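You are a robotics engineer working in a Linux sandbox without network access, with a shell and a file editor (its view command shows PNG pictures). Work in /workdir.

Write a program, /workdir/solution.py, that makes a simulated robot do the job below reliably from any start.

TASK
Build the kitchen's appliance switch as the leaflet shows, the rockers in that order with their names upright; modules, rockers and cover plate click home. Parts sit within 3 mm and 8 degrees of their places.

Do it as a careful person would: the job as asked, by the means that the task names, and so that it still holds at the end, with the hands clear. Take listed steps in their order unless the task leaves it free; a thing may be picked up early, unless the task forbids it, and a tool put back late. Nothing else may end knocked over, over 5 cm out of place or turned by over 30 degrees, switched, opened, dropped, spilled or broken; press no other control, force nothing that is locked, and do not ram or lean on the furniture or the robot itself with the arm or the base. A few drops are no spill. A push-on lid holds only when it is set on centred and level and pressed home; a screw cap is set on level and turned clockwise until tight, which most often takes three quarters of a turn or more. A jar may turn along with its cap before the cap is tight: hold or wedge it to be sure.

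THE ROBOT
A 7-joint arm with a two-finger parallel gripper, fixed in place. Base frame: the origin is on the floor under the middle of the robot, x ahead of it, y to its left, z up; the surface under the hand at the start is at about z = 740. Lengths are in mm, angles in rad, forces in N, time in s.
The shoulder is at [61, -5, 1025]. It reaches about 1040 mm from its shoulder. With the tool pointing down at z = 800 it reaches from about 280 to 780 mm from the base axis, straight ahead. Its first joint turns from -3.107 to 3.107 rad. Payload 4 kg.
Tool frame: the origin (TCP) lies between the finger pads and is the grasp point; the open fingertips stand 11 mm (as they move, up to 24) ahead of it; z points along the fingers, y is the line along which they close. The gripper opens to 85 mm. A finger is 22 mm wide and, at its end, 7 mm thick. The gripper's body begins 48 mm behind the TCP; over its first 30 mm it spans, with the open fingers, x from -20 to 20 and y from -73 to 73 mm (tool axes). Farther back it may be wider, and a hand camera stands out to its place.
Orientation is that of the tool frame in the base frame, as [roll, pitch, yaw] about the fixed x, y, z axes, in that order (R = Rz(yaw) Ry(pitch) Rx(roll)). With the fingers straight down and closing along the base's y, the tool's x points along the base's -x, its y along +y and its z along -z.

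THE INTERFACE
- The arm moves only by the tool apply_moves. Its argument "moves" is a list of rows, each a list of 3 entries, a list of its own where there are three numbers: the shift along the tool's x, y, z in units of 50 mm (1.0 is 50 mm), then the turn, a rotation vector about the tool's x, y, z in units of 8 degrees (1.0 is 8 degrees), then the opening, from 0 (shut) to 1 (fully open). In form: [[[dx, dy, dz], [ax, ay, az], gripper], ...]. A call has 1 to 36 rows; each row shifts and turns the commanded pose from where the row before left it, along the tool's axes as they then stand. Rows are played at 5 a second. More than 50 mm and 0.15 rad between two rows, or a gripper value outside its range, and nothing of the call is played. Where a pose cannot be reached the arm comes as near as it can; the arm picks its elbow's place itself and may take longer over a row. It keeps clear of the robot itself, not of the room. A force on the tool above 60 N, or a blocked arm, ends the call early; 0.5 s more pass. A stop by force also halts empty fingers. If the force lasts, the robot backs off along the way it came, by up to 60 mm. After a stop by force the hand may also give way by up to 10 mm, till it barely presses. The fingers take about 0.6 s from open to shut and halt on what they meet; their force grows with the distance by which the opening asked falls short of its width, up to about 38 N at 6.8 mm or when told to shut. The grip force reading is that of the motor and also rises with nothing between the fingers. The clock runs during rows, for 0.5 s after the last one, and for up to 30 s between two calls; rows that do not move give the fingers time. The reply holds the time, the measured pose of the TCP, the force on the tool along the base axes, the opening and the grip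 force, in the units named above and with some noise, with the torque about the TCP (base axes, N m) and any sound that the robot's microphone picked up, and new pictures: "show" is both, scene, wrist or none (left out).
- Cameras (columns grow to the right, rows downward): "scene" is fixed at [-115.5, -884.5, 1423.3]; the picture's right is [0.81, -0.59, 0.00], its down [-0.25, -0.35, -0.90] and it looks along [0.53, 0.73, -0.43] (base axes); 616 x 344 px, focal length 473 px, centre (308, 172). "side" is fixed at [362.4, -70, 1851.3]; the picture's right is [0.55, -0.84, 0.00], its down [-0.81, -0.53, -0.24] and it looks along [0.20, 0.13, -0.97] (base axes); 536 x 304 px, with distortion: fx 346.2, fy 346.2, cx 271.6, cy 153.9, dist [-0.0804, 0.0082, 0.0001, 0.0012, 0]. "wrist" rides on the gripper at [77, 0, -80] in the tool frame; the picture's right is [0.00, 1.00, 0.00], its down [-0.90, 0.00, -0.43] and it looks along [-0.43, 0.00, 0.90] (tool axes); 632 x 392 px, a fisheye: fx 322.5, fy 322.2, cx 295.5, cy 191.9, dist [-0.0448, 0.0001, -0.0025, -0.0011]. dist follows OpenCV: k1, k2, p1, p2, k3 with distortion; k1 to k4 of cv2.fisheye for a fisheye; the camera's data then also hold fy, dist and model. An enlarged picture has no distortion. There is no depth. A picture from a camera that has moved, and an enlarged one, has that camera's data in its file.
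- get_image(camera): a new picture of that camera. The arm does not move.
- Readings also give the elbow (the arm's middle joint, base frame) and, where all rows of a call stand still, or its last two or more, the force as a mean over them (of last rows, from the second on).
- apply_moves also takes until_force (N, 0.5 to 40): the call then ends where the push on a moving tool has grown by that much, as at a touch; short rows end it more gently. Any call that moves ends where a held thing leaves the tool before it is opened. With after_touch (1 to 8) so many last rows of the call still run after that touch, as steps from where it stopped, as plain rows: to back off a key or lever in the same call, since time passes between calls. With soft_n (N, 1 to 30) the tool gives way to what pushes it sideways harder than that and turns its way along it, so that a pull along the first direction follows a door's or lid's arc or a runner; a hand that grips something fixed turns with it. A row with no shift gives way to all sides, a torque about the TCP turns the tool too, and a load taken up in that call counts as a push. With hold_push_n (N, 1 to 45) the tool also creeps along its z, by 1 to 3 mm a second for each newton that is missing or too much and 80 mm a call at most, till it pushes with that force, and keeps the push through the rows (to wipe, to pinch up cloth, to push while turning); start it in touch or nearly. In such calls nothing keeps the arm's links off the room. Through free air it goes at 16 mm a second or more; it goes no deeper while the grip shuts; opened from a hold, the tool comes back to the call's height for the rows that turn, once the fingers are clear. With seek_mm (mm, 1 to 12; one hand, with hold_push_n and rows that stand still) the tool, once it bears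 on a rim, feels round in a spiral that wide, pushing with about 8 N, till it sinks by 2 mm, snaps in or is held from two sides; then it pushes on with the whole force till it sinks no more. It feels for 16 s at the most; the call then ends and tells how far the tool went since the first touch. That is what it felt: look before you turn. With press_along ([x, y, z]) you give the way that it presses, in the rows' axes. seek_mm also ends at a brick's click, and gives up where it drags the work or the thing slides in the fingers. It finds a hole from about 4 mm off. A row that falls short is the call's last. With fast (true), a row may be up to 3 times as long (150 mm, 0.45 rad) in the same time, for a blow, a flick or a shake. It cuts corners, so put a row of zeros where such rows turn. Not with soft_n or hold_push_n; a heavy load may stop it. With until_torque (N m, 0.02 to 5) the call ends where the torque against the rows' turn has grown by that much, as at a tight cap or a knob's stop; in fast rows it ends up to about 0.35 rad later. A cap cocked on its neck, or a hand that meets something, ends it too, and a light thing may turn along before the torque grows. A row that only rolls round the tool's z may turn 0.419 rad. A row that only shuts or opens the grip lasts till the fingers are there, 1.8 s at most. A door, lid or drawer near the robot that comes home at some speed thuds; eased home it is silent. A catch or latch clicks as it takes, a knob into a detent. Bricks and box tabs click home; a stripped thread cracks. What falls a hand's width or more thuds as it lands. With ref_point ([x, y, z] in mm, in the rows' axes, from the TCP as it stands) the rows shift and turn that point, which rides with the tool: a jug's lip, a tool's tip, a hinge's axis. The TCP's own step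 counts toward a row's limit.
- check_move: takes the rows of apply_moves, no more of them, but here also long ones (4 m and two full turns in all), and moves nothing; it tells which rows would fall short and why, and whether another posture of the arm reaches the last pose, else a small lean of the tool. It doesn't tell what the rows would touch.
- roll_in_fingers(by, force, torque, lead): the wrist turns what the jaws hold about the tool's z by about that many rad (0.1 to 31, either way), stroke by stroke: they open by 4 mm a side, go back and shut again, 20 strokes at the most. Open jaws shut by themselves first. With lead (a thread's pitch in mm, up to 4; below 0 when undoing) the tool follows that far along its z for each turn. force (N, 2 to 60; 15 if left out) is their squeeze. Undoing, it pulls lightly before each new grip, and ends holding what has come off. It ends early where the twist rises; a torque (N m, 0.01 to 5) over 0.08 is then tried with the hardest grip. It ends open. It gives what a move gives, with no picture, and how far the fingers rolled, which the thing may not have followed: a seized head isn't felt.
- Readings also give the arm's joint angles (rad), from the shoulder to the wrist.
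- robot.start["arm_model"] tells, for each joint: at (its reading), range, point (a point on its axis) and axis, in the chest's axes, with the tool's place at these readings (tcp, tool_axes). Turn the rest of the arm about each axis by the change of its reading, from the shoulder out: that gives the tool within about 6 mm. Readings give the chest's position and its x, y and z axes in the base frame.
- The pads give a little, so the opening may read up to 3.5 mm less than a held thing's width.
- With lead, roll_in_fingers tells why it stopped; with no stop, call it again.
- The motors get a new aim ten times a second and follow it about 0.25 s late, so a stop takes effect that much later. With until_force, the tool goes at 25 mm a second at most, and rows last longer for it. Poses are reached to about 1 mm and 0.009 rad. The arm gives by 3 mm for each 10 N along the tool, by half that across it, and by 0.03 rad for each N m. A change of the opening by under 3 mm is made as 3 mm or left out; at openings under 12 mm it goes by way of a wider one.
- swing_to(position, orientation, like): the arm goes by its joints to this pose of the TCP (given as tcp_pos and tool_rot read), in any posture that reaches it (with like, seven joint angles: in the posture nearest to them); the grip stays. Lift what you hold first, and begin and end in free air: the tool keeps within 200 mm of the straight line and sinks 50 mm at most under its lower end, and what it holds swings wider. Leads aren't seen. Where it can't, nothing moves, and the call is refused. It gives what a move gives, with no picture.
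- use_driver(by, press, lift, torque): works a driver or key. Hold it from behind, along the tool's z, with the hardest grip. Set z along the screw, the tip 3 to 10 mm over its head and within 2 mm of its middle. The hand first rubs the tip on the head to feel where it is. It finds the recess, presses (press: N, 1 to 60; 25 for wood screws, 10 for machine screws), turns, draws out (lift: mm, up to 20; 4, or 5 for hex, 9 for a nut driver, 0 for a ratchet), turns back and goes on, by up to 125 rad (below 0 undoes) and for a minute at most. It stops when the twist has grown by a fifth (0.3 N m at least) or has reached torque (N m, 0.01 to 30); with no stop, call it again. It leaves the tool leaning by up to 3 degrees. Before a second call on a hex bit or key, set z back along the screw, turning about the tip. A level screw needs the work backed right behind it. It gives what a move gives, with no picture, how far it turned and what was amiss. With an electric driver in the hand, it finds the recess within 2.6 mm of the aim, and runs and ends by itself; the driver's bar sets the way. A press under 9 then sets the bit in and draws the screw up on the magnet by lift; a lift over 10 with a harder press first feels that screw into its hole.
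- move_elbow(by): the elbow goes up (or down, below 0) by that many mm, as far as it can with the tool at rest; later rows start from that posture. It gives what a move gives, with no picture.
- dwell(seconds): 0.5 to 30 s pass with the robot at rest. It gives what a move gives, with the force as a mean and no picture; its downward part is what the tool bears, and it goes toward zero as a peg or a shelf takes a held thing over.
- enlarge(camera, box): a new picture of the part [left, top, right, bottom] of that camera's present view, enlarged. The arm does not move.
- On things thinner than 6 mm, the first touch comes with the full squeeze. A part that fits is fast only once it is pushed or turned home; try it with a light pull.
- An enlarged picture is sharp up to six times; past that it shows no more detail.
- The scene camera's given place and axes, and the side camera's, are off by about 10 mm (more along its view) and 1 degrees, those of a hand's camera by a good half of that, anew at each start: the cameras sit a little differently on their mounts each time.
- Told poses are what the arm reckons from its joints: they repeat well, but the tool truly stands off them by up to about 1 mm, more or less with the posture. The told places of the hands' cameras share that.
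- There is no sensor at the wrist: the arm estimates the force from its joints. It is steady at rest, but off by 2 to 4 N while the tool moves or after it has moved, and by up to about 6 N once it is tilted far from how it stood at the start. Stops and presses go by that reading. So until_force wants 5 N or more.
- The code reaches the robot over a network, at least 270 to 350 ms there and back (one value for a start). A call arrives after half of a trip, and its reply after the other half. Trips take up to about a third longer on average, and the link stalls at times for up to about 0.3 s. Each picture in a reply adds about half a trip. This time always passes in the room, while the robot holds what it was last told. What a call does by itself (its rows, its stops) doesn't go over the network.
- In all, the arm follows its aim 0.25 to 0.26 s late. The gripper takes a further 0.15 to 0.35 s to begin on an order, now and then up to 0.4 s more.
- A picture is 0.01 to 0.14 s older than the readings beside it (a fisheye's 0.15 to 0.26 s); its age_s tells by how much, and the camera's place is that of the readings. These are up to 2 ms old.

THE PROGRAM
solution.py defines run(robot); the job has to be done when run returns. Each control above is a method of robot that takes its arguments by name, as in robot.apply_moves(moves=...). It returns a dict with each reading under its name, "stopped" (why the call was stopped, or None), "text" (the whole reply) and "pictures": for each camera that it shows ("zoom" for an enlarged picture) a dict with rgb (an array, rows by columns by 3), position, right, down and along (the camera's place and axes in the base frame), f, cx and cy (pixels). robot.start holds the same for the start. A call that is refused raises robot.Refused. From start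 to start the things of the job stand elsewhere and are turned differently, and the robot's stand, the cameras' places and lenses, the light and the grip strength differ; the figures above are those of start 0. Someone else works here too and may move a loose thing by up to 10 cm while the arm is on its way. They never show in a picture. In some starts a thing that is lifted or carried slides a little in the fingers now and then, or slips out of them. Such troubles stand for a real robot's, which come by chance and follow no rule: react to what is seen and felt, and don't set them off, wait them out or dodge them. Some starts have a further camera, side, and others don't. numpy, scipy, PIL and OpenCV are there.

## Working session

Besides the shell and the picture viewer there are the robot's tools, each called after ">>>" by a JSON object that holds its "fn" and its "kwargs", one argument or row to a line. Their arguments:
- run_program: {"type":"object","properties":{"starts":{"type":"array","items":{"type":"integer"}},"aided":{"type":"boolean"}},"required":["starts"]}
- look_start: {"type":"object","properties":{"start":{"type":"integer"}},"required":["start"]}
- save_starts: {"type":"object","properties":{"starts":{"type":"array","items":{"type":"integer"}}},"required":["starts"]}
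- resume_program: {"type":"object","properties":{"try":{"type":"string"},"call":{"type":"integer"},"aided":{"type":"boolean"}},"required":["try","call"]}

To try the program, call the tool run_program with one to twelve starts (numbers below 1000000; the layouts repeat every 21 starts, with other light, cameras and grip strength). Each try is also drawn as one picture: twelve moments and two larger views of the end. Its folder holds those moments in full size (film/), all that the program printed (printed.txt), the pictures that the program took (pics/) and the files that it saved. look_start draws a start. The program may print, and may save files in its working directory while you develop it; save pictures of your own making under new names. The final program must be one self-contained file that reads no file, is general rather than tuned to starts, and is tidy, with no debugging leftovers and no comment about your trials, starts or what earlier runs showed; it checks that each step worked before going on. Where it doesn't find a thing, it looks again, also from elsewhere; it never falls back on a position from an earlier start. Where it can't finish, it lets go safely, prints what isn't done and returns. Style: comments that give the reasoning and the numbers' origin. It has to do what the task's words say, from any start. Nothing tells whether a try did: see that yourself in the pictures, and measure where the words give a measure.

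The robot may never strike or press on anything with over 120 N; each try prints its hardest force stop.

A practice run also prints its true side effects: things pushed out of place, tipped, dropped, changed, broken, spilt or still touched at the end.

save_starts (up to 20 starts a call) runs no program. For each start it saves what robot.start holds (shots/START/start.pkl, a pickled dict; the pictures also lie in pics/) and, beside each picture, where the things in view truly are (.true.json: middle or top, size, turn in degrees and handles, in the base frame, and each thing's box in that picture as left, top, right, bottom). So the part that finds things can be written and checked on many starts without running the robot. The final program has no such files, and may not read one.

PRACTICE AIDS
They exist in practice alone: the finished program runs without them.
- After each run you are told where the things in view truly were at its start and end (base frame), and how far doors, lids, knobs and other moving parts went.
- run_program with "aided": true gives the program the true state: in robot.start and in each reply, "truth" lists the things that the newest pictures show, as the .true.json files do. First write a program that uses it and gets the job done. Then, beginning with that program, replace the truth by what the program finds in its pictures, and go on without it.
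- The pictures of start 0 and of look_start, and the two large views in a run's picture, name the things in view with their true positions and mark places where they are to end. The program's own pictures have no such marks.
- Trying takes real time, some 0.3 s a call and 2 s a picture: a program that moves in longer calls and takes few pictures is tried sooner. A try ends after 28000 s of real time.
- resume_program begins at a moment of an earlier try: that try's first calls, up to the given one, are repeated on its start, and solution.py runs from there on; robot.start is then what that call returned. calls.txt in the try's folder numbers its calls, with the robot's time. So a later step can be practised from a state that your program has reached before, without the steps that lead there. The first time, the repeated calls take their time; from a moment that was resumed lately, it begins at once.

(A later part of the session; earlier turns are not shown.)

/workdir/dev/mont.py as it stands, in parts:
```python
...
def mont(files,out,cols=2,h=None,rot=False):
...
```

View /workdir/dev/a.png

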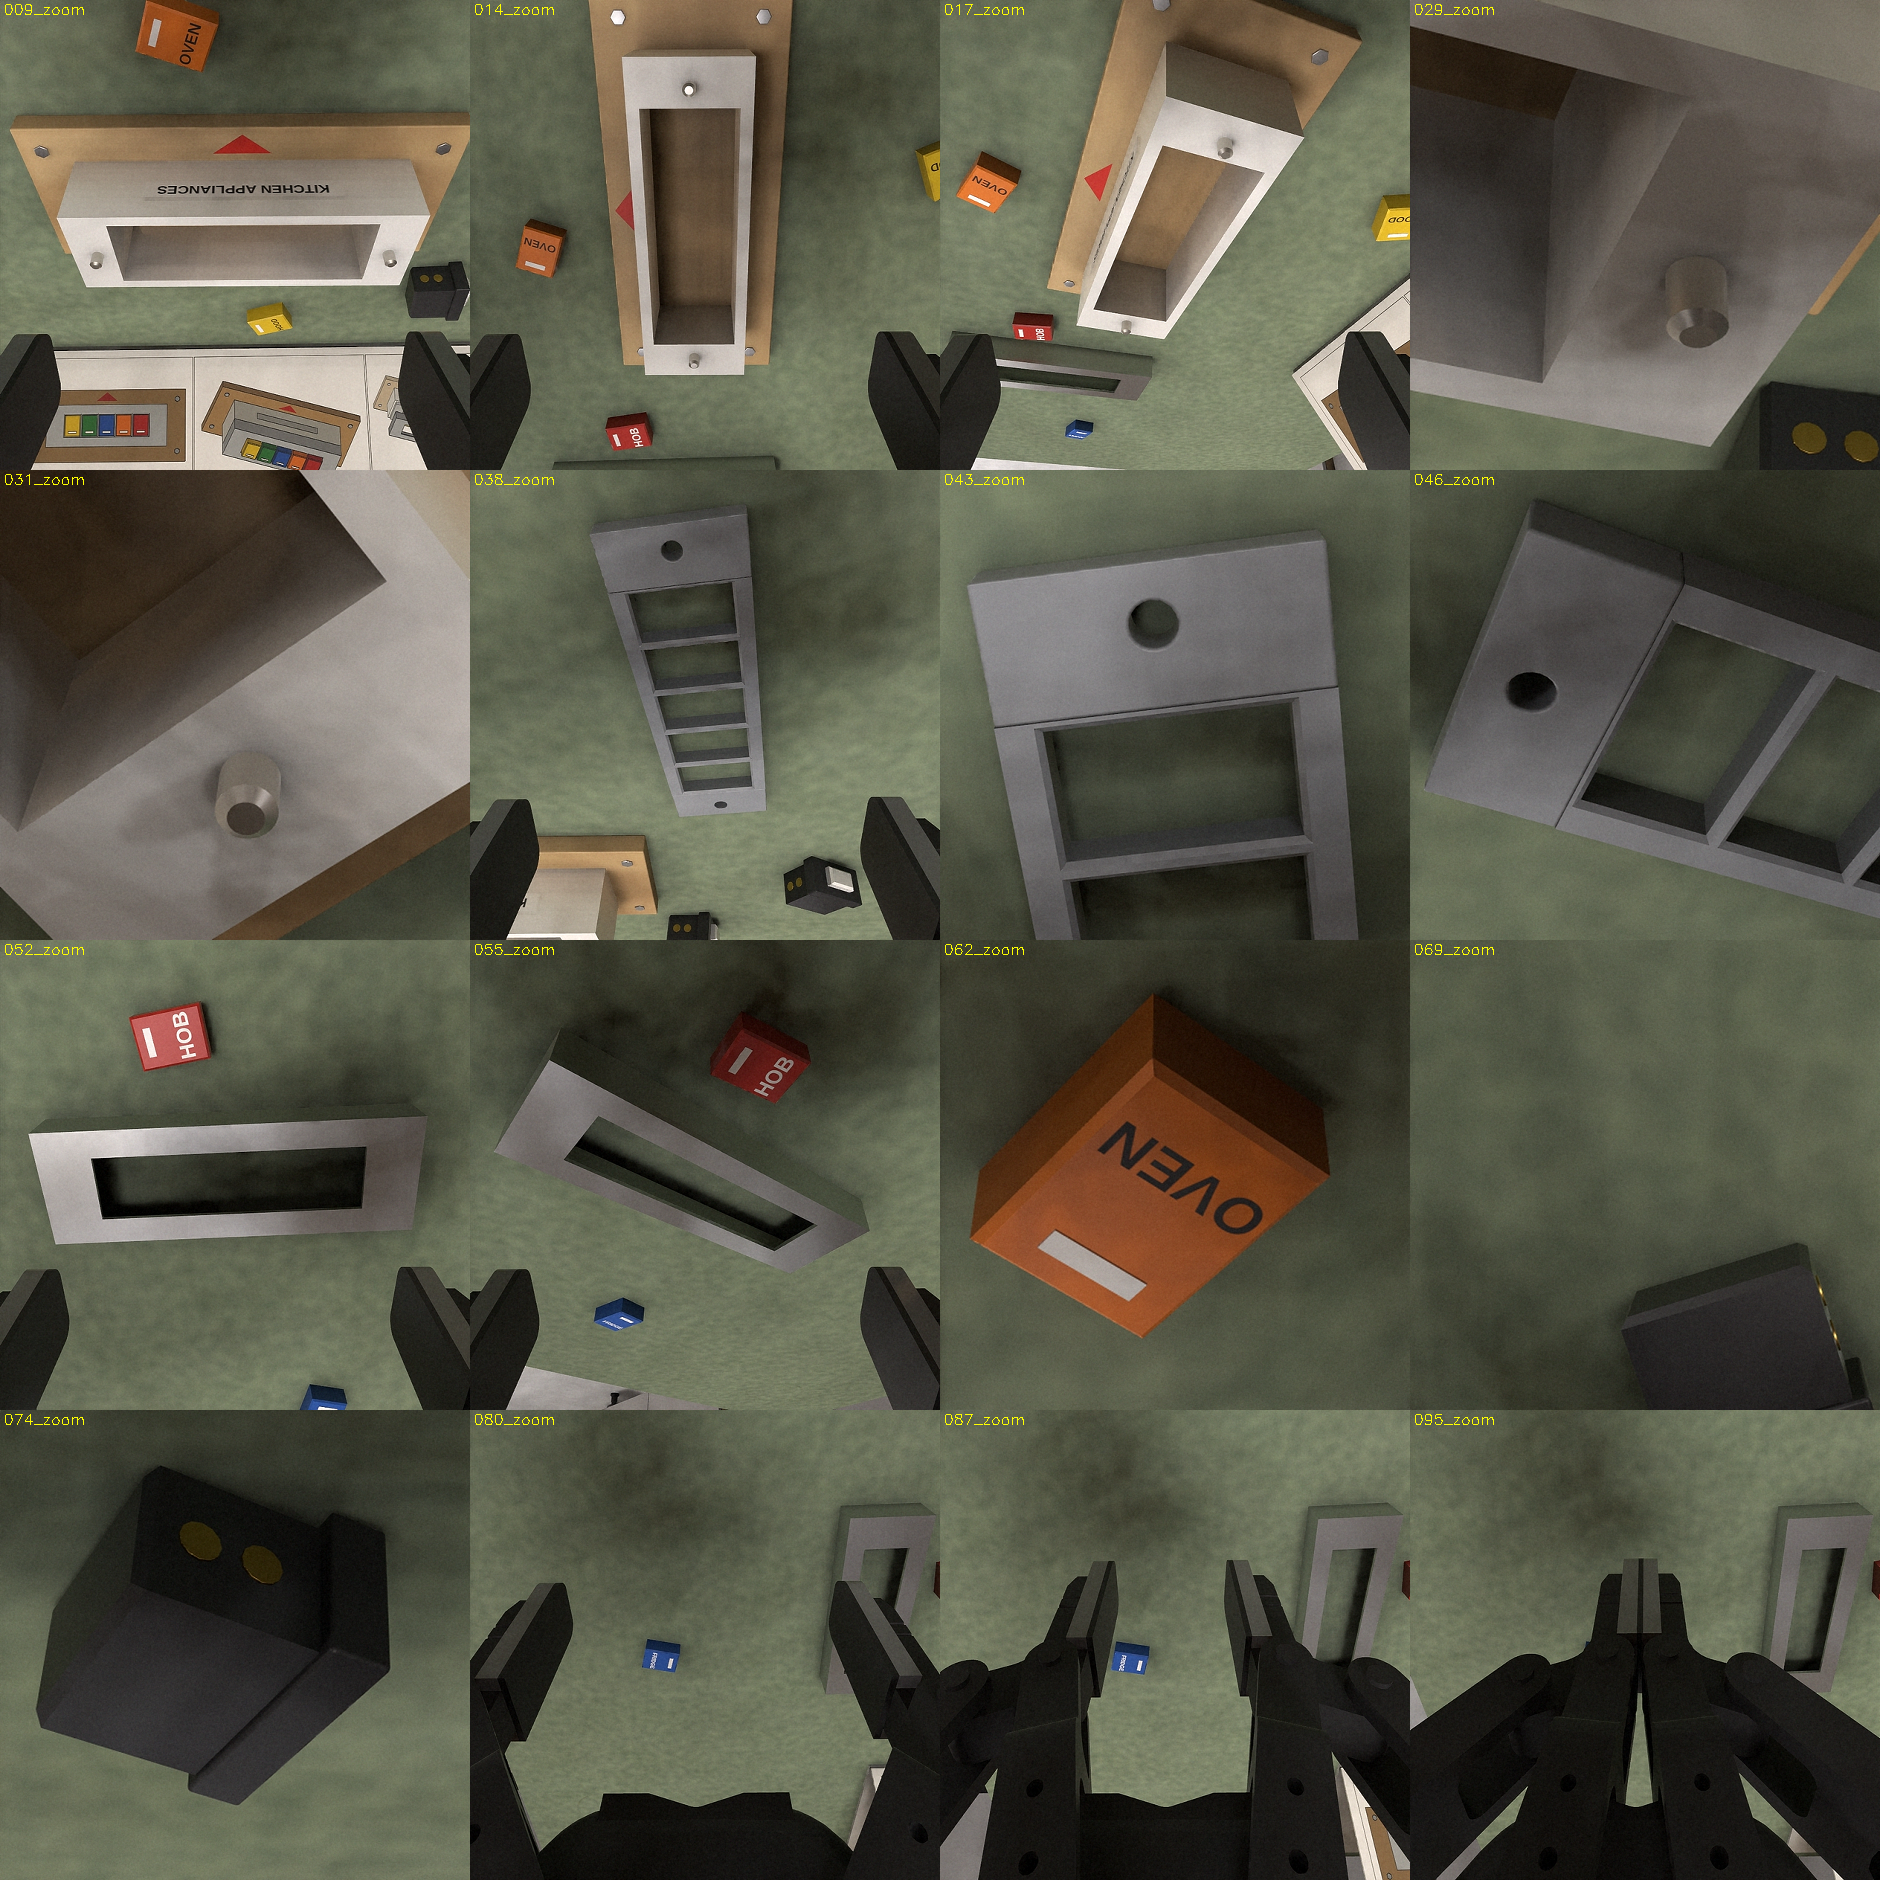

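```bash
cd /workdir; cat > dev/meas.py <<'E'
import pickle,numpy as np,cv2,sys
from scipy.spatial.transform import Rotation as Rot
from scipy.optimize import least_squares
from scipy.ndimage import map_coordinates
L=pickle.load(open('runs/004_start0/log.pkl','rb'))
def T(R=np.eye(3),p=(0,0,0)):
    M=np.eye(4);M[:3,:3]=R;M[:3,3]=p;return M
def ex(v): return T(Rot.from_rotvec(v[3:]).as_matrix(),v[:3])
V=[];last=None
for tag,name,k,r,cp,cR in L:
    if name=='apply_moves': last=r
    if name=='enlarge':
        p=r['pictures']['zoom']
        R=Rot.from_matrix(np.array([p['right'],p['down'],p['along']]).T).as_matrix()
        V.append(dict(tag=tag,T=T(R,p['position']),f=p['f'],cx=p['cx'],cy=p['cy'],rgb=p['rgb'],gap=last['finger_gap'],tool=T(Rot.from_euler('xyz',last['tool_rot']).as_matrix(),last['tcp_pos']),q=last['joint angles']))
def ray(v,uv): return v['T'][:3,:3]@np.array([(uv[0]-v['cx'])/v['f'],(uv[1]-v['cy'])/v['f'],1])
def tri(*obs):
    A=np.zeros((3,3));b=np.zeros(3)
    for v,uv in obs:
        d=ray(v,uv);d/=np.linalg.norm(d);P=np.eye(3)-np.outer(d,d);A+=P;b+=P@v['T'][:3,3]
    return np.linalg.solve(A,b)
def onz(v,uv,z):
    d=ray(v,uv);o=v['T'][:3,3];return o+d*(z-o[2])/d[2]
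if __name__=='__main__':
    for i,v in enumerate(V): print(i,v['tag'],v['rgb'].shape,round(v['f']),end=' | ')
    print()
    print(np.round(np.linalg.inv(V[0]['tool'])@V[0]['T'],4));print(np.round(np.linalg.inv(V[5]['tool'])@V[5]['T'],4))
    s=632/470
    a,b=V[1],V[3]
    A=lambda x,y:(x*s,y*s); B=lambda x,y:((x-470)*s,y*s)
    for n,pa,pb in [('c1',(430,214),(622,57)),('c2',(57,217),(645,374)),('c3',(86,287),(744,374)),('c4',(396,285),(755,56)),('i1',(380,224),(639,109)),('i3',(124,280),(734,345)),('pin',(391,262),(689,90)),('pin',(95,264),(694,364)),('screw',(443,149),(618,17))]:
        print(n,np.round(tri((a,A(*pa)),(b,B(*pb))),1))
    for n,pa in [('board',(11,128)),('tri',(242,135)),('tri',(213,153)),('tri',(271,152)),('scr',(41,152))]: print(n,np.round(onz(a,A(*pa),748),1))
    for n,pa in [('board',(623,364)),('board',(769,364))]: print(n,np.round(onz(b,B(*pa),748),1))
E
python3 dev/meas.py
```

```text
0 box (632, 632, 3) 650 | 1 box (632, 632, 3) 650 | 2 box (632, 632, 3) 650 | 3 box (632, 632, 3) 650 | 4 box (632, 632, 3) 650 | 5 box (632, 632, 3) 650 | 6 box (632, 632, 3) 650 | 7 box (632, 632, 3) 650 | 8 box (632, 632, 3) 650 | 9 pin (632, 632, 3) 1998 | 10 pin (632, 632, 3) 1998 | 11 frame (632, 632, 3) 618 | 12 frame (632, 632, 3) 618 | 13 frame (632, 632, 3) 618 | 14 frame (632, 632, 3) 618 | 15 frame (632, 632, 3) 1402 | 16 frame (632, 632, 3) 1402 | 17 cover (632, 632, 3) 618 | 18 cover (632, 632, 3) 618 | 19 cover (632, 632, 3) 618 | 20 cover (632, 632, 3) 618 | 21 rocker (632, 632, 3) 2228 | 22 rocker (632, 632, 3) 2228 | 23 rocker (632, 632, 3) 2228 | 24 module (632, 632, 3) 1652 | 25 module (632, 632, 3) 1652 | 26 module (632, 632, 3) 1652 | 27 module (632, 632, 3) 1652 | 28 fingers (632, 632, 3) 493 | 29 fingers (632, 632, 3) 493 | 30 fingers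 (632, 632, 3) 493 | 31 fingers (632, 632, 3) 493 | 32 fingers (632, 632, 3) 493 | 33 fingers (632, 632, 3) 493 | 34 fingers (632, 632, 3) 493 | 
[[ 1.90000e-03 -9.03000e-01 -4.29700e-01  7.71009e+01]
 [ 1.00000e+00  1.60000e-03  1.00000e-03  7.47000e-02]
 [-2.00000e-04 -4.29700e-01  9.03000e-01 -8.00156e+01]
 [ 0.00000e+00  0.00000e+00  0.00000e+00  1.00000e+00]]
[[-4.00000e-04 -9.02000e-01 -4.31700e-01  7.69185e+01]
 [ 1.00000e+00 -1.00000e-04 -8.00000e-04 -1.16100e-01]
 [ 7.00000e-04 -4.31700e-01  9.02000e-01 -8.05788e+01]
 [ 0.00000e+00  0.00000e+00  0.00000e+00  1.00000e+00]]
c1 [619.6 165.4 792.8]
c2 [620.7  -6.4 793.8]
c3 [677.7  -6.4 793.7]
c4 [676.5 165.1 792.9]
i1 [625.7 143.7 793.5]
i3 [671.2  15.3 794. ]
pin [648.1 153.  799. ]
pin [649.1   5.9 799.4]
screw [612.7 179.9 754.9]
board [605.7 -36.4 748. ]
tri [609.9  78.6 748. ]
tri [621.7  63.5 748. ]
tri [621.   93.8 748. ]
scr [621.1 -26.2 748. ]
board [598.5 -37.4 748. ]
board [699.  -36.6 748. ]
```

```bash
cd /workdir; cat > dev/dims.py <<'E'
import sys;sys.path.insert(0,'dev')
from meas import *
def ring(hx,hy,z,cx=0): return np.array([[cx-hx,-hy,z],[cx+hx,-hy,z],[cx+hx,hy,z],[cx-hx,hy,z]],float)
def loop(r): return [(r[i],r[(i+1)%len(r)]) for i in range(len(r))]
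def posts(a,b): return list(zip(a,b))
def circ(r,z,cx,n=12): 
    a=np.arange(n)*2*np.pi/n; return np.c_[cx+r*np.cos(a)*1.023,r*np.sin(a)*1.023,np.full(n,z)]
def hull(*rs):
    from scipy.spatial import ConvexHull
    return np.unique(np.round(ConvexHull(np.vstack(rs)).equations,6),axis=0)
def slab(x0,x1,y0,y1,z0,z1): return hull(ring((x1-x0)/2,(y1-y0)/2,z0)+[(x0+x1)/2,(y0+y1)/2,0],ring((x1-x0)/2,(y1-y0)/2,z1)+[(x0+x1)/2,(y0+y1)/2,0])
def box(d,solid=False):
    hx,hy,H,ix,iy,bx,by,bz,px,pr,pz,bo=d
    top,foot,inner=ring(hx,hy,H),ring(hx,hy,bz),ring(ix,iy,H)
    b1=ring(bx,by,bz)+[0,bo,0];b0=ring(bx,by,0)+[0,bo,0]
    if solid: return [slab(-hx,-ix,-hy,hy,bz,H),slab(ix,hx,-hy,hy,bz,H),slab(-hx,hx,iy,hy,bz,H),slab(-hx,hx,-hy,-iy,bz,H),hull(b0,b1)]
    return loop(top)+loop(inner)+loop(foot)+posts(top,foot)+loop(b1)+loop(b0)+loop(circ(pr,H+pz,px))+loop(circ(pr,H+pz,-px))+loop(ring(ix,iy,bz))
def frame(d,solid=False):
    hx,hy,H,pitch,wx,wy,px,pr,wz=d
    if solid: return [slab(-hx,hx,wy,hy,0,H),slab(-hx,hx,-hy,-wy,0,H),slab(-hx,-2*pitch-wx,-hy,hy,0,H),slab(2*pitch+wx,hx,-hy,hy,0,H)]+[slab((k-2)*pitch+wx,(k-1)*pitch-wx,-hy,hy,0,wz) for k in range(4)]
    E=loop(ring(hx,hy,H))+loop(ring(hx,hy,0))+posts(ring(hx,hy,H),ring(hx,hy,0))+loop(circ(pr,H,px))+loop(circ(pr,H,-px))
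    for k in range(5): E+=loop(ring(wx,wy,wz,(k-2)*pitch))+loop(ring(wx,wy,0,(k-2)*pitch))
    return E
def cover(d,solid=False):
    hx,hy,H,wx,wy,t=d
    if solid: return [slab(-hx,hx,wy,hy,H-t,H),slab(-hx,hx,-hy,-wy,H-t,H),slab(-hx,-wx,-hy,hy,H-t,H),slab(wx,hx,-hy,hy,H-t,H),slab(-hx,hx,-hy,-hy+2,0,H),slab(-hx,hx,hy-2,hy,0,H),slab(-hx,-hx+2,-hy,hy,0,H),slab(hx-2,hx,-hy,hy,0,H)]
    return loop(ring(hx,hy,H))+loop(ring(hx,hy,0))+posts(ring(hx,hy,H),ring(hx,hy,0))+loop(ring(wx,wy,H))
def rocker(d,solid=False):
    hx,hy,H,c,cz,bx,by,bo=d
    a,b,t=ring(hx,hy,0),ring(hx,hy,H-cz),ring(hx-c,hy-c,H)
    if solid: return [hull(a,b,t)]
    return loop(a)+loop(b)+loop(t)+posts(a,b)+loop(ring(bx,by,H)+[0,bo,0])
def module(d,solid=False):
    fx,fy,fz,bx,by,bz,c,cz,nx,ny,nz,nc=d   # origin under the flange
    f0,f1=ring(fx,fy,0),ring(fx,fy,fz)
    b1,b0,bb=ring(bx,by,0),ring(bx,by,-bz+cz),ring(bx-c,by-c,-bz)
    n0,n1,n2=ring(nx,ny,fz),ring(nx,ny,fz+nz-nc),ring(nx-nc,ny-nc,fz+nz)
    if solid: return [hull(f0,f1),hull(b1,b0,bb),hull(n0,n1,n2)]
    return loop(f0)+loop(f1)+posts(f0,f1)+posts(b1,b0)+loop(b0)+loop(bb)+posts(b0,bb)+loop(n0)+loop(n1)+loop(n2)+posts(n0,n1)+posts(n1,n2)
def Z(a): return Rot.from_euler('z',a,degrees=True).as_matrix()
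OB={'box':[box,[86,28.5,53,64,22.5,116,47,8,73.5,1.8,7,0],T(Z(-89.6),[648.6,79.5,740])],
    'frame':[frame,[84,25,8,25,10.8,18,74,3.8,7],T(Z(7),[480,233,740])],
    'cover':[cover,[88,29,20,63,16,3],T(Z(2),[623,-169,740])],
    'rocker':[rocker,[11.5,15,12,1,1,6,1.7,8],T(Z(160),[555,52,740])],
    'module':[module,[12,21,8,10,17,28,1.5,1.5,6,10,4,1],T(Z(-108+180)@Rot.from_euler('z',90,degrees=True).as_matrix().T@np.eye(3),[573,418,752])]}
Rm=Z(72)@Rot.from_euler('y',86,degrees=True).as_matrix()
OB['module'][2]=T(Rm,np.array([573,418,752])+Rm@[0,0,8])
for v in V:
    if v['tag']=='pin': v['tag']='box'
    v['im']=cv2.GaussianBlur(np.sqrt(v['rgb'].astype(np.float32)+4),(0,0),1.0); v['d']=np.zeros(6)
def proj(v,Pc): return np.c_[v['f']*Pc[:,0]/Pc[:,2]+v['cx']-.5,v['f']*Pc[:,1]/Pc[:,2]+v['cy']-.5]
def match(v,fn,d,M,rng):
    E=np.array(fn(d));ids=[];ts=[]
    for i,e in enumerate(E):
        l=np.linalg.norm(e[1]-e[0]);n=max(1,int(l/(14*M[2,3]/v['f'])))
        ids+=[i]*n;ts+=list((np.arange(n)+.5)/n)
    ids=np.array(ids);ts=np.array(ts)[:,None]
    P=E[ids,0]*(1-ts)+E[ids,1]*ts;D=E[ids,1]-E[ids,0]
    eye=np.linalg.inv(M)[:3,3];vis=np.ones(len(P),bool)
    for S in fn(d,True):
        a=P@S[:,:3].T+S[:,3]+0.08;b=(eye-P)@S[:,:3].T
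        with np.errstate(all='ignore'): t=-a/b
        lo=np.where(b<0,t,0).max(1);hi=np.where(b>0,t,1).min(1)
        vis&=~(np.maximum(lo,0)<hi)
    f=lambda X:proj(v,X@M[:3,:3].T+M[:3,3])
    uv=f(P);tn=f(P+D*1e-3)-uv;tn/=np.linalg.norm(tn,axis=1)[:,None];n=np.c_[-tn[:,1],tn[:,0]]
    vis&=(uv>8).all(1)&(uv<624).all(1)
    ids,ts,uv,tn,n=ids[vis],ts[vis],uv[vis],tn[vis],n[vis]
    s=np.arange(-rng-1,rng+1.01,0.5)
    pr=0
    for k in (-3,-1.5,0,1.5,3):
        G=(uv[:,None]+s[None,:,None]*n[:,None]+k*tn[:,None]).astype(np.float32)
        pr=pr+cv2.remap(v['im'],G[...,0],G[...,1],cv2.INTER_CUBIC,borderMode=cv2.BORDER_REPLICATE)/5
    g=np.linalg.norm(pr[:,2:]-pr[:,:-2],axis=2);s=s[1:-1]
    pk=(g[:,1:-1]>=g[:,2:])&(g[:,1:-1]>=g[:,:-2])
    sc=np.minimum(g[:,1:-1],0.8)*pk*np.exp(-(s[1:-1]/rng)**2*1.5);j=sc.argmax(1)+1;r=np.arange(len(j))
    a,b,c=g[r,j-1],g[r,j],g[r,j+1];off=s[j]+0.25*(a-c)/(a-2*b+c-1e-9)
    ok=(b>0.15)&pk[r,j-1]
    return dict(ids=ids[ok],ts=ts[ok],uv=(uv+off[:,None]*n)[ok],n=n[ok],all=uv)
X=np.zeros(6)
def solve(names,rng,free_dims,sig=(0.6,0.002)):
    global X
    vs=[v for v in V if v['tag'] in names and not v.get('skip')]
    def camM(v,X,dv,To): return np.linalg.inv(v['T']@ex(X)@ex(dv))@To
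    ms=[match(v,OB[v['tag']][0],OB[v['tag']][1],camM(v,X,v['d'],OB[v['tag']][2]),rng) for v in vs]
    x0=[X]+[np.r_[np.zeros(6),OB[n][1]] for n in names]+[v['d'] for v in vs]
    cut=np.cumsum([len(a) for a in x0])[:-1]
    def res(x):
        p=np.split(x,cut);out=[p[0]/np.r_[5,5,5,.01,.01,.01]];E={};To={}
        for n,q in zip(names,p[1:]):
            E[n]=np.array(OB[n][0](q[6:]));To[n]=OB[n][2]@ex(q[:6])
            out.append((q[6:]-OB[n][1])/(3 if free_dims else 1e-3))
            if n!='module': out.append(To[n][:2,2]/1e-4); out.append([(To[n][2,3]-740)/0.05])
        for v,m,dv in zip(vs,ms,p[1+len(names):]):
            e=E[v['tag']];P=e[m['ids'],0]*(1-m['ts'])+e[m['ids'],1]*m['ts'];M=camM(v,p[0],dv,To[v['tag']])
            r=((proj(v,P@M[:3,:3].T+M[:3,3])-m['uv'])*m['n']).sum(1);c=max(rng/5,0.6)
            m['r']=r
            out.append(np.sign(r)*np.sqrt(np.log1p((r/c)**2)));out.append(dv/np.repeat(sig,3))
        return np.concatenate(out)
    x=least_squares(res,np.concatenate(x0),x_scale='jac',max_nfev=8).x;res(x);p=np.split(x,cut);X=p[0]
    for n,q in zip(names,p[1:]): OB[n][2]=OB[n][2]@ex(q[:6]);OB[n][1]=q[6:]
    for v,dv,m in zip(vs,p[1+len(names):],ms): v['d']=dv;v['m']=m
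    print(rng,'X',np.round(X[:3],2),np.round(X[3:]*1e3,1),[round(float(np.median(abs(m['r']))),2) for m in ms],flush=True)
def draw(ii,out):
    ims=[]
    for i in ii:
        v=V[i];o=OB[v['tag']];M=np.linalg.inv(v['T']@ex(X)@ex(v['d']))@o[2];m=match(v,o[0],o[1],M,3)
        im=(255*(v['rgb'][:,:,::-1]/255.)**.6).astype(np.uint8).copy()
        for u in m['all']: cv2.circle(im,tuple(int(a*16) for a in u),20,(0,0,255),-1,cv2.LINE_AA,4)
        ims.append(im)
    from mont import mont; mont(ims,out,3)
if __name__=='__main__':
    V[9]['skip']=V[10]['skip']=V[15]['skip']=V[16]['skip']=True
    for r in (20,12,8): solve(['box'],r,True)
    for r in (8,5): solve(['box','frame','cover'],r,r<6)
    for v in V: v['skip']=False
    for r in (16,8,4): solve(['box','frame','cover','rocker','module'],r,r<10)
    for n,o in OB.items(): print(n,np.round(o[1],2),np.round(o[2][:3,3],2),np.round(Rot.from_matrix(o[2][:3,:3]).as_euler('xyz',degrees=True),2))
    for v in V[:28]: print(v['tag'],np.round(v['T'][:3,:3]@v['d'][:3],2),np.round(v['T'][:3,:3]@v['d'][3:]*1e3,1),end=' | ')
    pickle.dump((X,{n:o[1:] for n,o in OB.items()},[v['d'] for v in V]),open('dev/dims.pkl','wb'))
    draw([1,10,15,16,19,23,25,26,27],'dev/a.png')
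E
time python3 dev/dims.py
```

```text
20 X [ 0.47 -0.24 -0.51] [5.9 3.3 3.4] [0.32, 0.46, 0.27, 0.35, 0.34, 0.53, 0.65, 0.66, 0.63]
12 X [ 1.38 -0.81 -1.05] [3.8 0.5 5.2] [0.2, 0.34, 0.23, 0.21, 0.17, 0.15, 0.21, 0.23, 0.27]
8 X [ 1.4  -0.77 -1.58] [3.6 0.4 5. ] [0.16, 0.2, 0.21, 0.14, 0.16, 0.12, 0.18, 0.21, 0.24]
8 X [ 1.64 -0.8  -2.29] [ 2.5 -0.   6.7] [0.15, 0.18, 0.19, 0.15, 0.14, 0.11, 0.18, 0.22, 0.28, 0.26, 0.67, 0.25, 0.38, 0.19, 0.11, 0.18, 0.23]
5 X [ 1.81 -0.68 -3.84] [ 2.9 -0.6  6.5] [0.11, 0.13, 0.16, 0.13, 0.14, 0.09, 0.14, 0.15, 0.15, 0.19, 0.21, 0.13, 0.18, 0.06, 0.08, 0.1, 0.1]
16 X [ 2.06 -0.29 -3.9 ] [ 4.4 -1.7  7.8] [0.28, 0.18, 0.29, 0.19, 0.25, 0.12, 0.26, 0.28, 0.33, 0.24, 0.3, 0.3, 0.29, 0.19, 0.29, 0.58, 0.55, 0.08, 0.1, 0.18, 0.12, 1.6, 0.7, 0.49, 2.47, 2.41, 3.78, 2.4]
8 X [ 1.98 -0.65 -4.09] [ 3.3 -1.1  7.4] [0.14, 0.24, 0.18, 0.14, 0.16, 0.11, 0.2, 0.18, 0.23, 0.15, 0.12, 0.21, 0.21, 0.15, 0.19, 0.31, 0.36, 0.06, 0.09, 0.1, 0.1, 0.98, 0.21, 0.27, 1.23, 0.95, 1.08, 0.74]
4 X [ 1.93 -0.78 -4.03] [ 2.5 -0.9  7. ] [0.1, 0.17, 0.14, 0.14, 0.1, 0.08, 0.14, 0.13, 0.14, 0.13, 0.1, 0.13, 0.15, 0.12, 0.14, 0.19, 0.3, 0.05, 0.08, 0.08, 0.1, 0.5, 0.18, 0.24, 0.94, 0.73, 0.7, 0.56]
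box [ 88.28  29.1   51.48  66.16  23.02 114.97  49.8   11.18  75.2    1.79
   7.57  -0.29] [649.79  80.61 740.  ] [  0.    -0.   -89.95]
frame [83.95 25.04  7.94 25.   10.78 18.28 75.06  3.55  7.02] [479.63 233.78 740.  ] [ 0.   -0.    6.86]
cover [88.13 29.07 20.5  62.57 15.93  3.  ] [ 623.36 -167.81  740.  ] [ 0.   -0.    2.25]
rocker [11.53 15.04 12.17  0.93  1.17  6.08  2.1   8.53] [554.61  52.5  740.  ] [  0.    -0.   160.14]
module [11.49 20.96  8.35  9.95 17.11 27.1   1.64  1.52  6.   10.    4.    1.  ] [574.52 424.8  752.2 ] [ 39.02  87.86 112.1 ]
box [ 0.   -0.29 -0.06] [ 0.6 -0.8 -0.5] | box [-0.42 -0.42 -0.15] [ 0.2 -0.8  0.4] | box [ 0.18 -0.03  0.1 ] [-0.3  0.4 -0.7] | box [ 0.23  0.12 -0.25] [-0.6  1.6 -0.6] | box [-0.1   0.15  0.16] [-0.5  0.7 -0.8] | box [0.22 0.23 0.05] [0.4 0.1 0.4] | box [ 0.1  -0.14 -0.2 ] [ 0.8  1.1 -0.3] | box [ 0.26 -0.08 -0.21] [ 0.8  1.3 -0.1] | box [-0.11 -0.1  -0.12] [ 0.5 -0.5  0.1] | box [-0.46  0.17  0.1 ] [-0.   1.   0.1] | box [ 0.11  0.38 -0.08] [-0.6  2.3  1.1] | frame [0.02 0.05 0.06] [ 0.1 -0.   0.1] | frame [-0.26  0.18  0.13] [ 0.1 -0.  -0. ] | frame [ 0.04 -0.18  0.08] [-0.2 -0.1  0.2] | frame [-0.02 -0.02 -0.06] [-0.2 -0.1 -0.7] | frame [ 0.05  0.05 -0.1 ] [-0.3  3.   0.2] | frame [ 0.17 -0.07  0.06] [-0.7  1.9 -0.1] | cover [-0.01 -0.02 -0.08] [-0.4 -0.3 -0.1] | cover [-0.01 -0.08 -0.01] [-0.1 -0.1 -0.2] | cover [-0.01 -0.03  0.16] [-0.6  0.2  0.2] | cover [0.04 0.13 0.06] [0.2 0.7 0.3] | rocker [-0.61  0.22  0.6 ] [ 0.3 -0.6 -0.4] | rocker [ 0.3  -0.34 -0.28] [-0.5 -0.8 -0.1] | rocker [ 0.31  0.11 -0.03] [0.6 0.1 0.7] | module [ 0.04  0.12 -0.11] [-1.2  0.2 -0.1] | module [ 0.27  0.07 -0.02] [-0.4  0.8  0.1] | module [-0.37 -0.29  0.21] [-1.  -0.8  0.7] | module [ 0.05  0.1  -0.08] [ 2.8 -0.9 -1.3] | 
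real	0m26.307s
user	0m36.235s
sys	0m0.453s
```

View /workdir/dev/a.png

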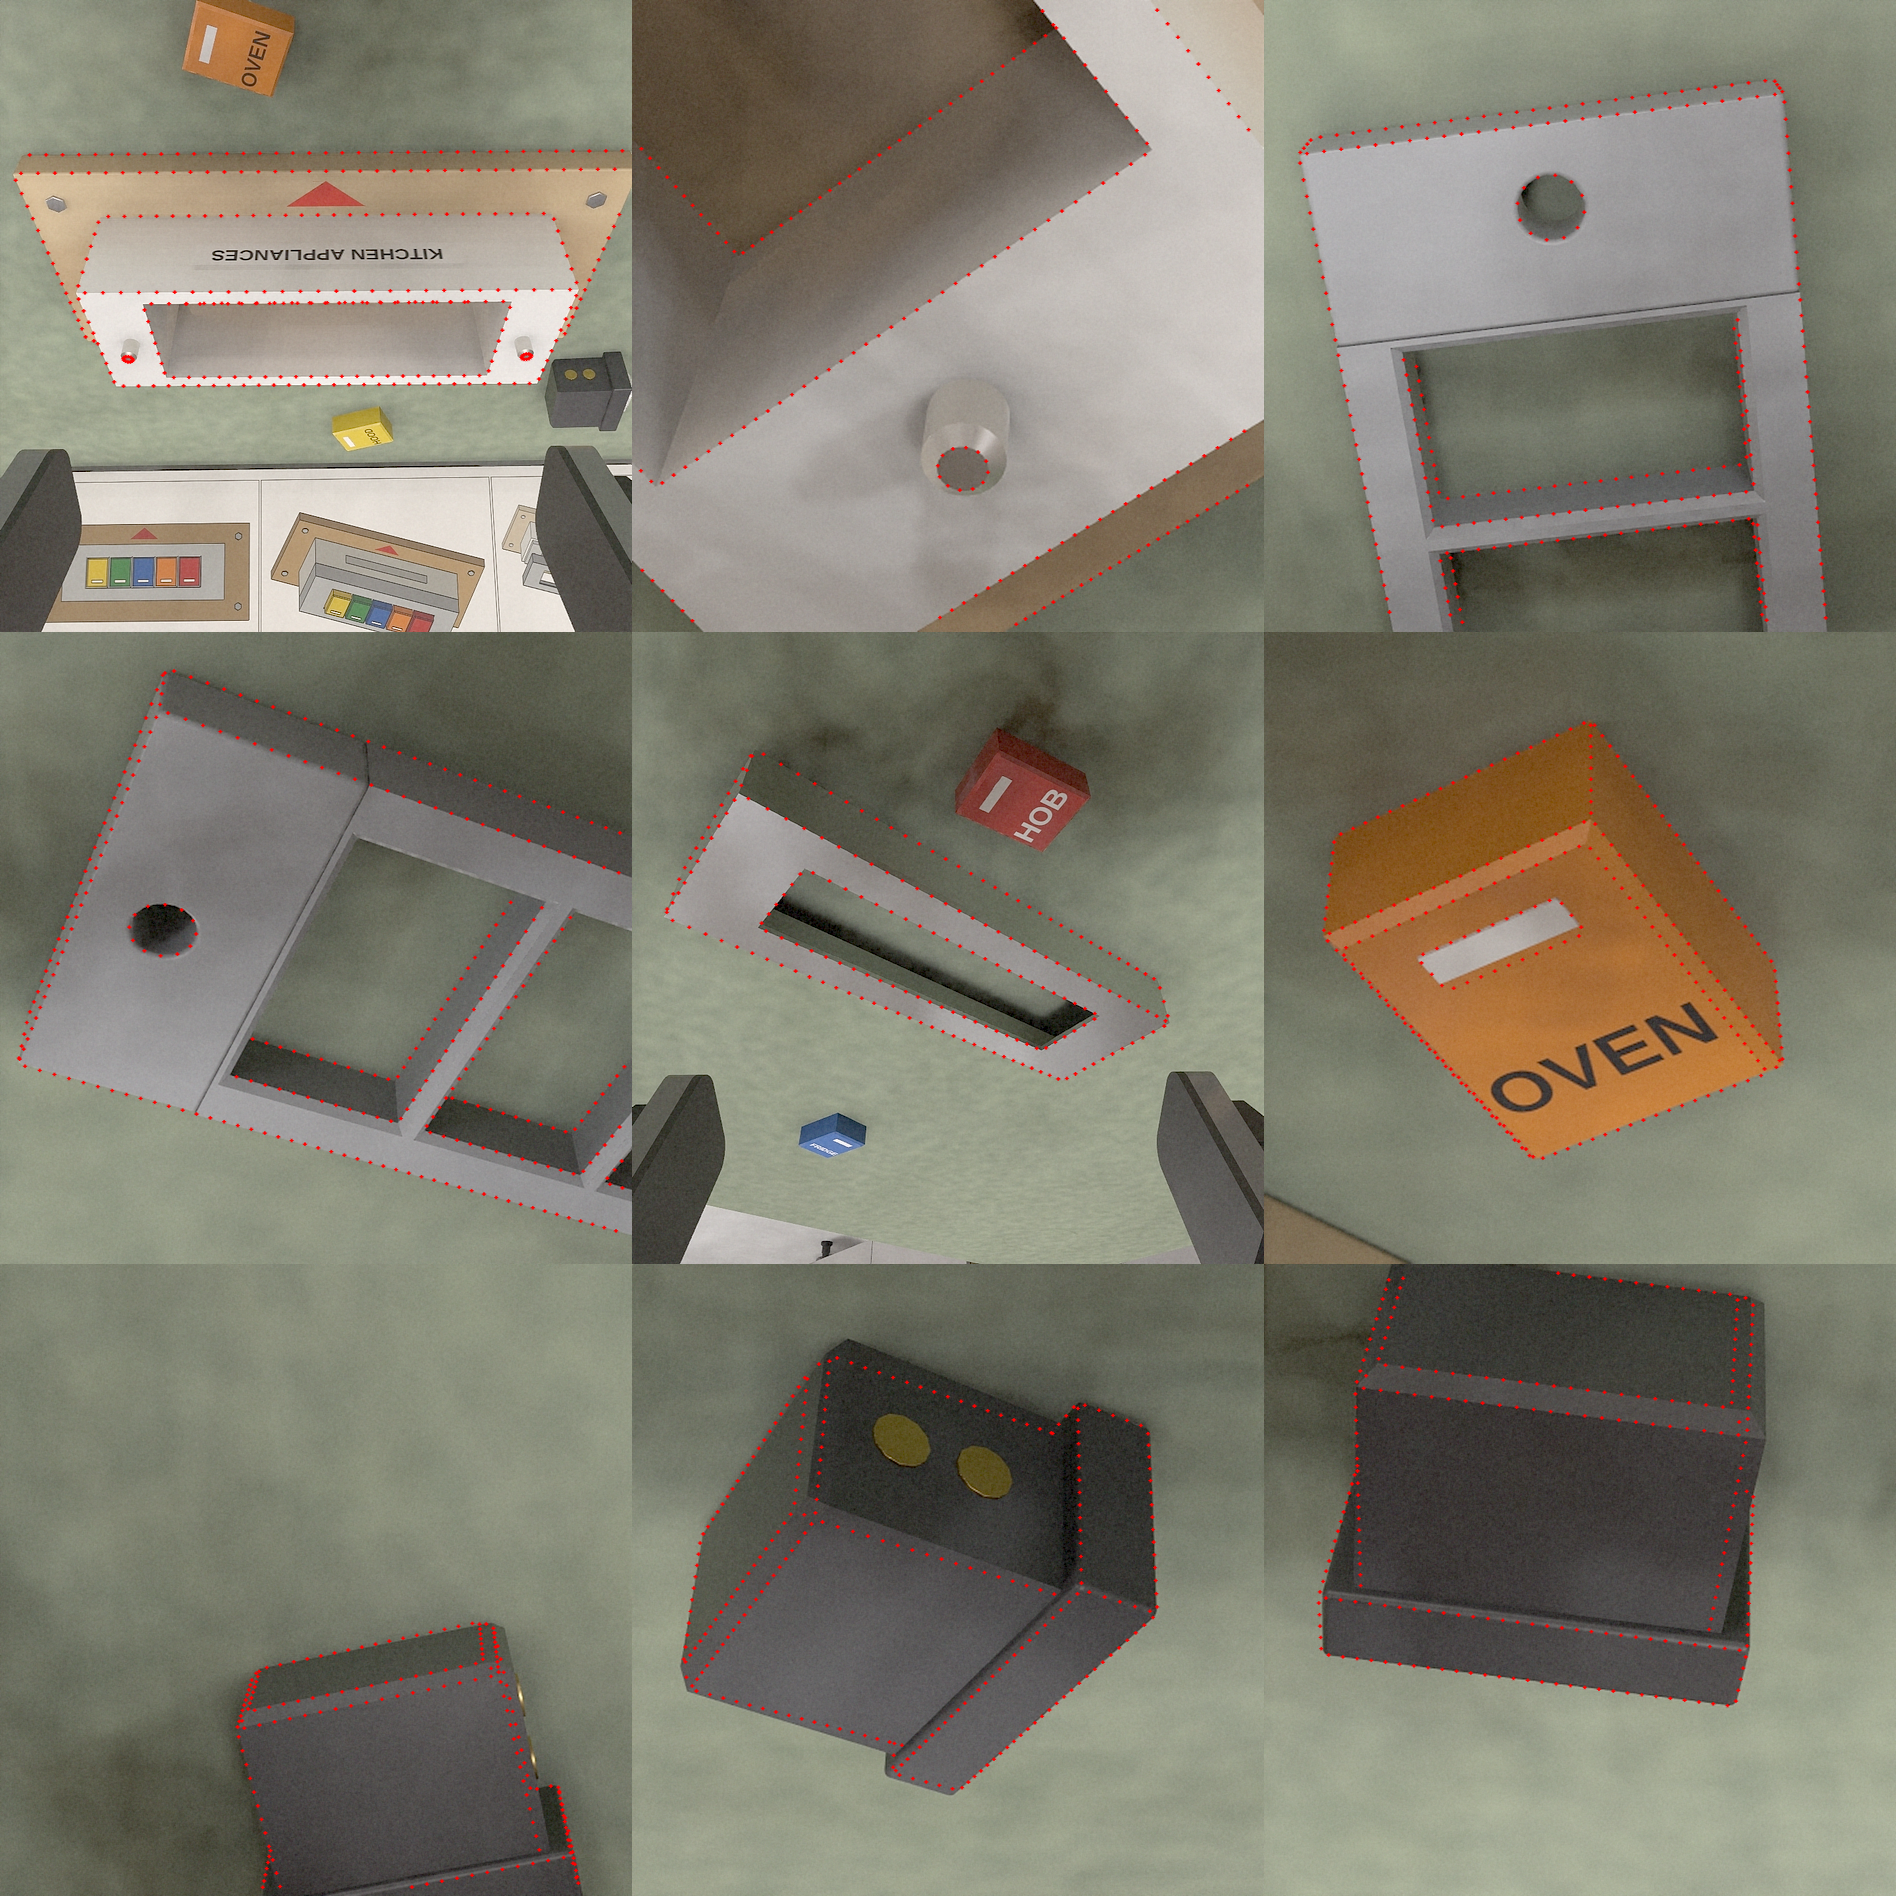

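```bash
cd /workdir; cat > dev/dims2.py <<'E'
import sys,json;sys.path.insert(0,'dev')
import dims
from dims import *
X0,ob,ds=pickle.load(open('dev/dims.pkl','rb'));dims.X=X0
for n in OB: OB[n][1:]=ob[n]
for v,d in zip(V,ds): v['d']=d
for nm,tag in (('020','module'),('024','module'),('027','module2'),('031','rocker')):
    p=json.load(open(f'runs/003_start0/pics/{nm}_zoom.json'));rgb=cv2.imread(f'runs/003_start0/pics/{nm}_zoom.png')[:,:,::-1]
    R=Rot.from_matrix(np.array([p['right'],p['down'],p['along']]).T).as_matrix()
    V.append(dict(tag=tag,T=T(R,p['position']),f=p['f'],cx=p['cx'],cy=p['cy'],rgb=rgb,d=np.zeros(6),im=cv2.GaussianBlur(np.sqrt(rgb.astype(np.float32)+4),(0,0),1.2)))
OB['module'][1]=np.array([12,21,8,10,17.8,28,1.5,1.5,6,10,4,1.])
Rm=Z(72)@Rot.from_euler('y',86,degrees=True).as_matrix()
OB['module'][2]=T(Rm,np.array([573,418,752])+Rm@[0,0,8])
OB['rocker'][1]=np.array([11.5,15,12,1,1,6,1.5,9.])
for r in (22,14,10): solve(['box','module','rocker'],r,False)
for r in (10,8,6,4): solve(['box','module','rocker'],r,True)
for n,o in OB.items(): print(n,np.round(o[1],2),np.round(o[2][:3,3],2),np.round(o[2][:3,2],3))
draw([35,36,26,27,24,38],'dev/a.png')
im=[ (255*(V[i]['rgb'][:,:,::-1]/255.)**.5).astype(np.uint8) for i in (28,31,34)]
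cv2.imwrite('dev/b.png',np.hstack([cv2.resize(im[0][200:480,0:200],None,fx=3,fy=3,interpolation=cv2.INTER_CUBIC),cv2.resize(im[1][180:460,100:300],None,fx=3,fy=3,interpolation=cv2.INTER_CUBIC),cv2.resize(im[2][180:460,210:410],None,fx=3,fy=3,interpolation=cv2.INTER_CUBIC)]))
E
time python3 dev/dims2.py
```

```text
22 X [ 2.07 -0.6  -4.09] [ 3.8 -1.9  8.2] [0.41, 0.25, 0.32, 0.22, 0.25, 0.14, 0.35, 0.39, 0.41, 0.15, 0.17, 2.01, 0.63, 0.45, 1.53, 2.24, 3.13, 2.41, 5.16, 2.15, 0.61]
14 X [ 2.1  -0.66 -4.09] [ 3.5 -2.2  8. ] [0.23, 0.23, 0.28, 0.18, 0.24, 0.1, 0.28, 0.24, 0.29, 0.13, 0.14, 1.48, 0.54, 0.33, 1.35, 1.53, 2.26, 1.86, 4.71, 1.59, 0.11]
10 X [ 2.13 -0.71 -4.07] [ 3.3 -2.4  8.2] [0.16, 0.22, 0.23, 0.16, 0.21, 0.09, 0.21, 0.21, 0.24, 0.13, 0.12, 0.8, 0.55, 0.26, 1.19, 1.27, 1.82, 1.68, 3.25, 1.23, 0.11]
10 X [ 1.76 -0.71 -3.9 ] [ 3.1 -0.1  6.4] [0.15, 0.29, 0.19, 0.16, 0.17, 0.13, 0.21, 0.19, 0.26, 0.15, 0.12, 0.93, 0.29, 0.32, 0.43, 0.27, 0.5, 0.25, 0.52, 0.26, 0.27]
8 X [ 1.83 -0.79 -3.91] [ 2.7 -0.3  6.8] [0.13, 0.26, 0.18, 0.14, 0.15, 0.11, 0.19, 0.2, 0.25, 0.14, 0.12, 0.83, 0.29, 0.34, 0.23, 0.28, 0.32, 0.32, 0.51, 0.32, 0.27]
6 X [ 1.87 -0.79 -3.94] [ 2.5 -0.4  6.9] [0.12, 0.21, 0.15, 0.14, 0.14, 0.09, 0.16, 0.17, 0.21, 0.13, 0.11, 0.59, 0.3, 0.31, 0.18, 0.26, 0.27, 0.28, 0.46, 0.26, 0.24]
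4 X [ 1.87 -0.77 -3.98] [ 2.4 -0.3  6.8] [0.1, 0.17, 0.13, 0.14, 0.1, 0.08, 0.13, 0.13, 0.15, 0.13, 0.1, 0.35, 0.35, 0.26, 0.17, 0.2, 0.26, 0.22, 0.33, 0.17, 0.16]
box [ 88.26  29.09  51.49  66.14  23.02 114.94  49.79  11.2   75.18   1.79
   7.58  -0.29] [649.8   80.63 740.  ] [-0.  0.  1.]
frame [83.95 25.04  7.94 25.   10.78 18.28 75.06  3.55  7.02] [479.63 233.78 740.  ] [-0. -0.  1.]
cover [88.13 29.07 20.5  62.57 15.93  3.  ] [ 623.36 -167.81  740.  ] [-0. -0.  1.]
rocker [11.53 15.05 12.11  0.99  1.12  6.09  1.57  9.04] [554.54  52.59 740.  ] [0. 0. 1.]
module [ 1.184e+01  2.093e+01  8.090e+00  1.054e+01  1.803e+01  2.673e+01
  1.630e+00  1.610e+00  5.400e+00  1.024e+01  3.930e+00 -1.000e-02] [574.32 425.14 751.71] [0.313 0.948 0.059]
real	0m25.194s
user	0m36.660s
sys	0m0.343s
```

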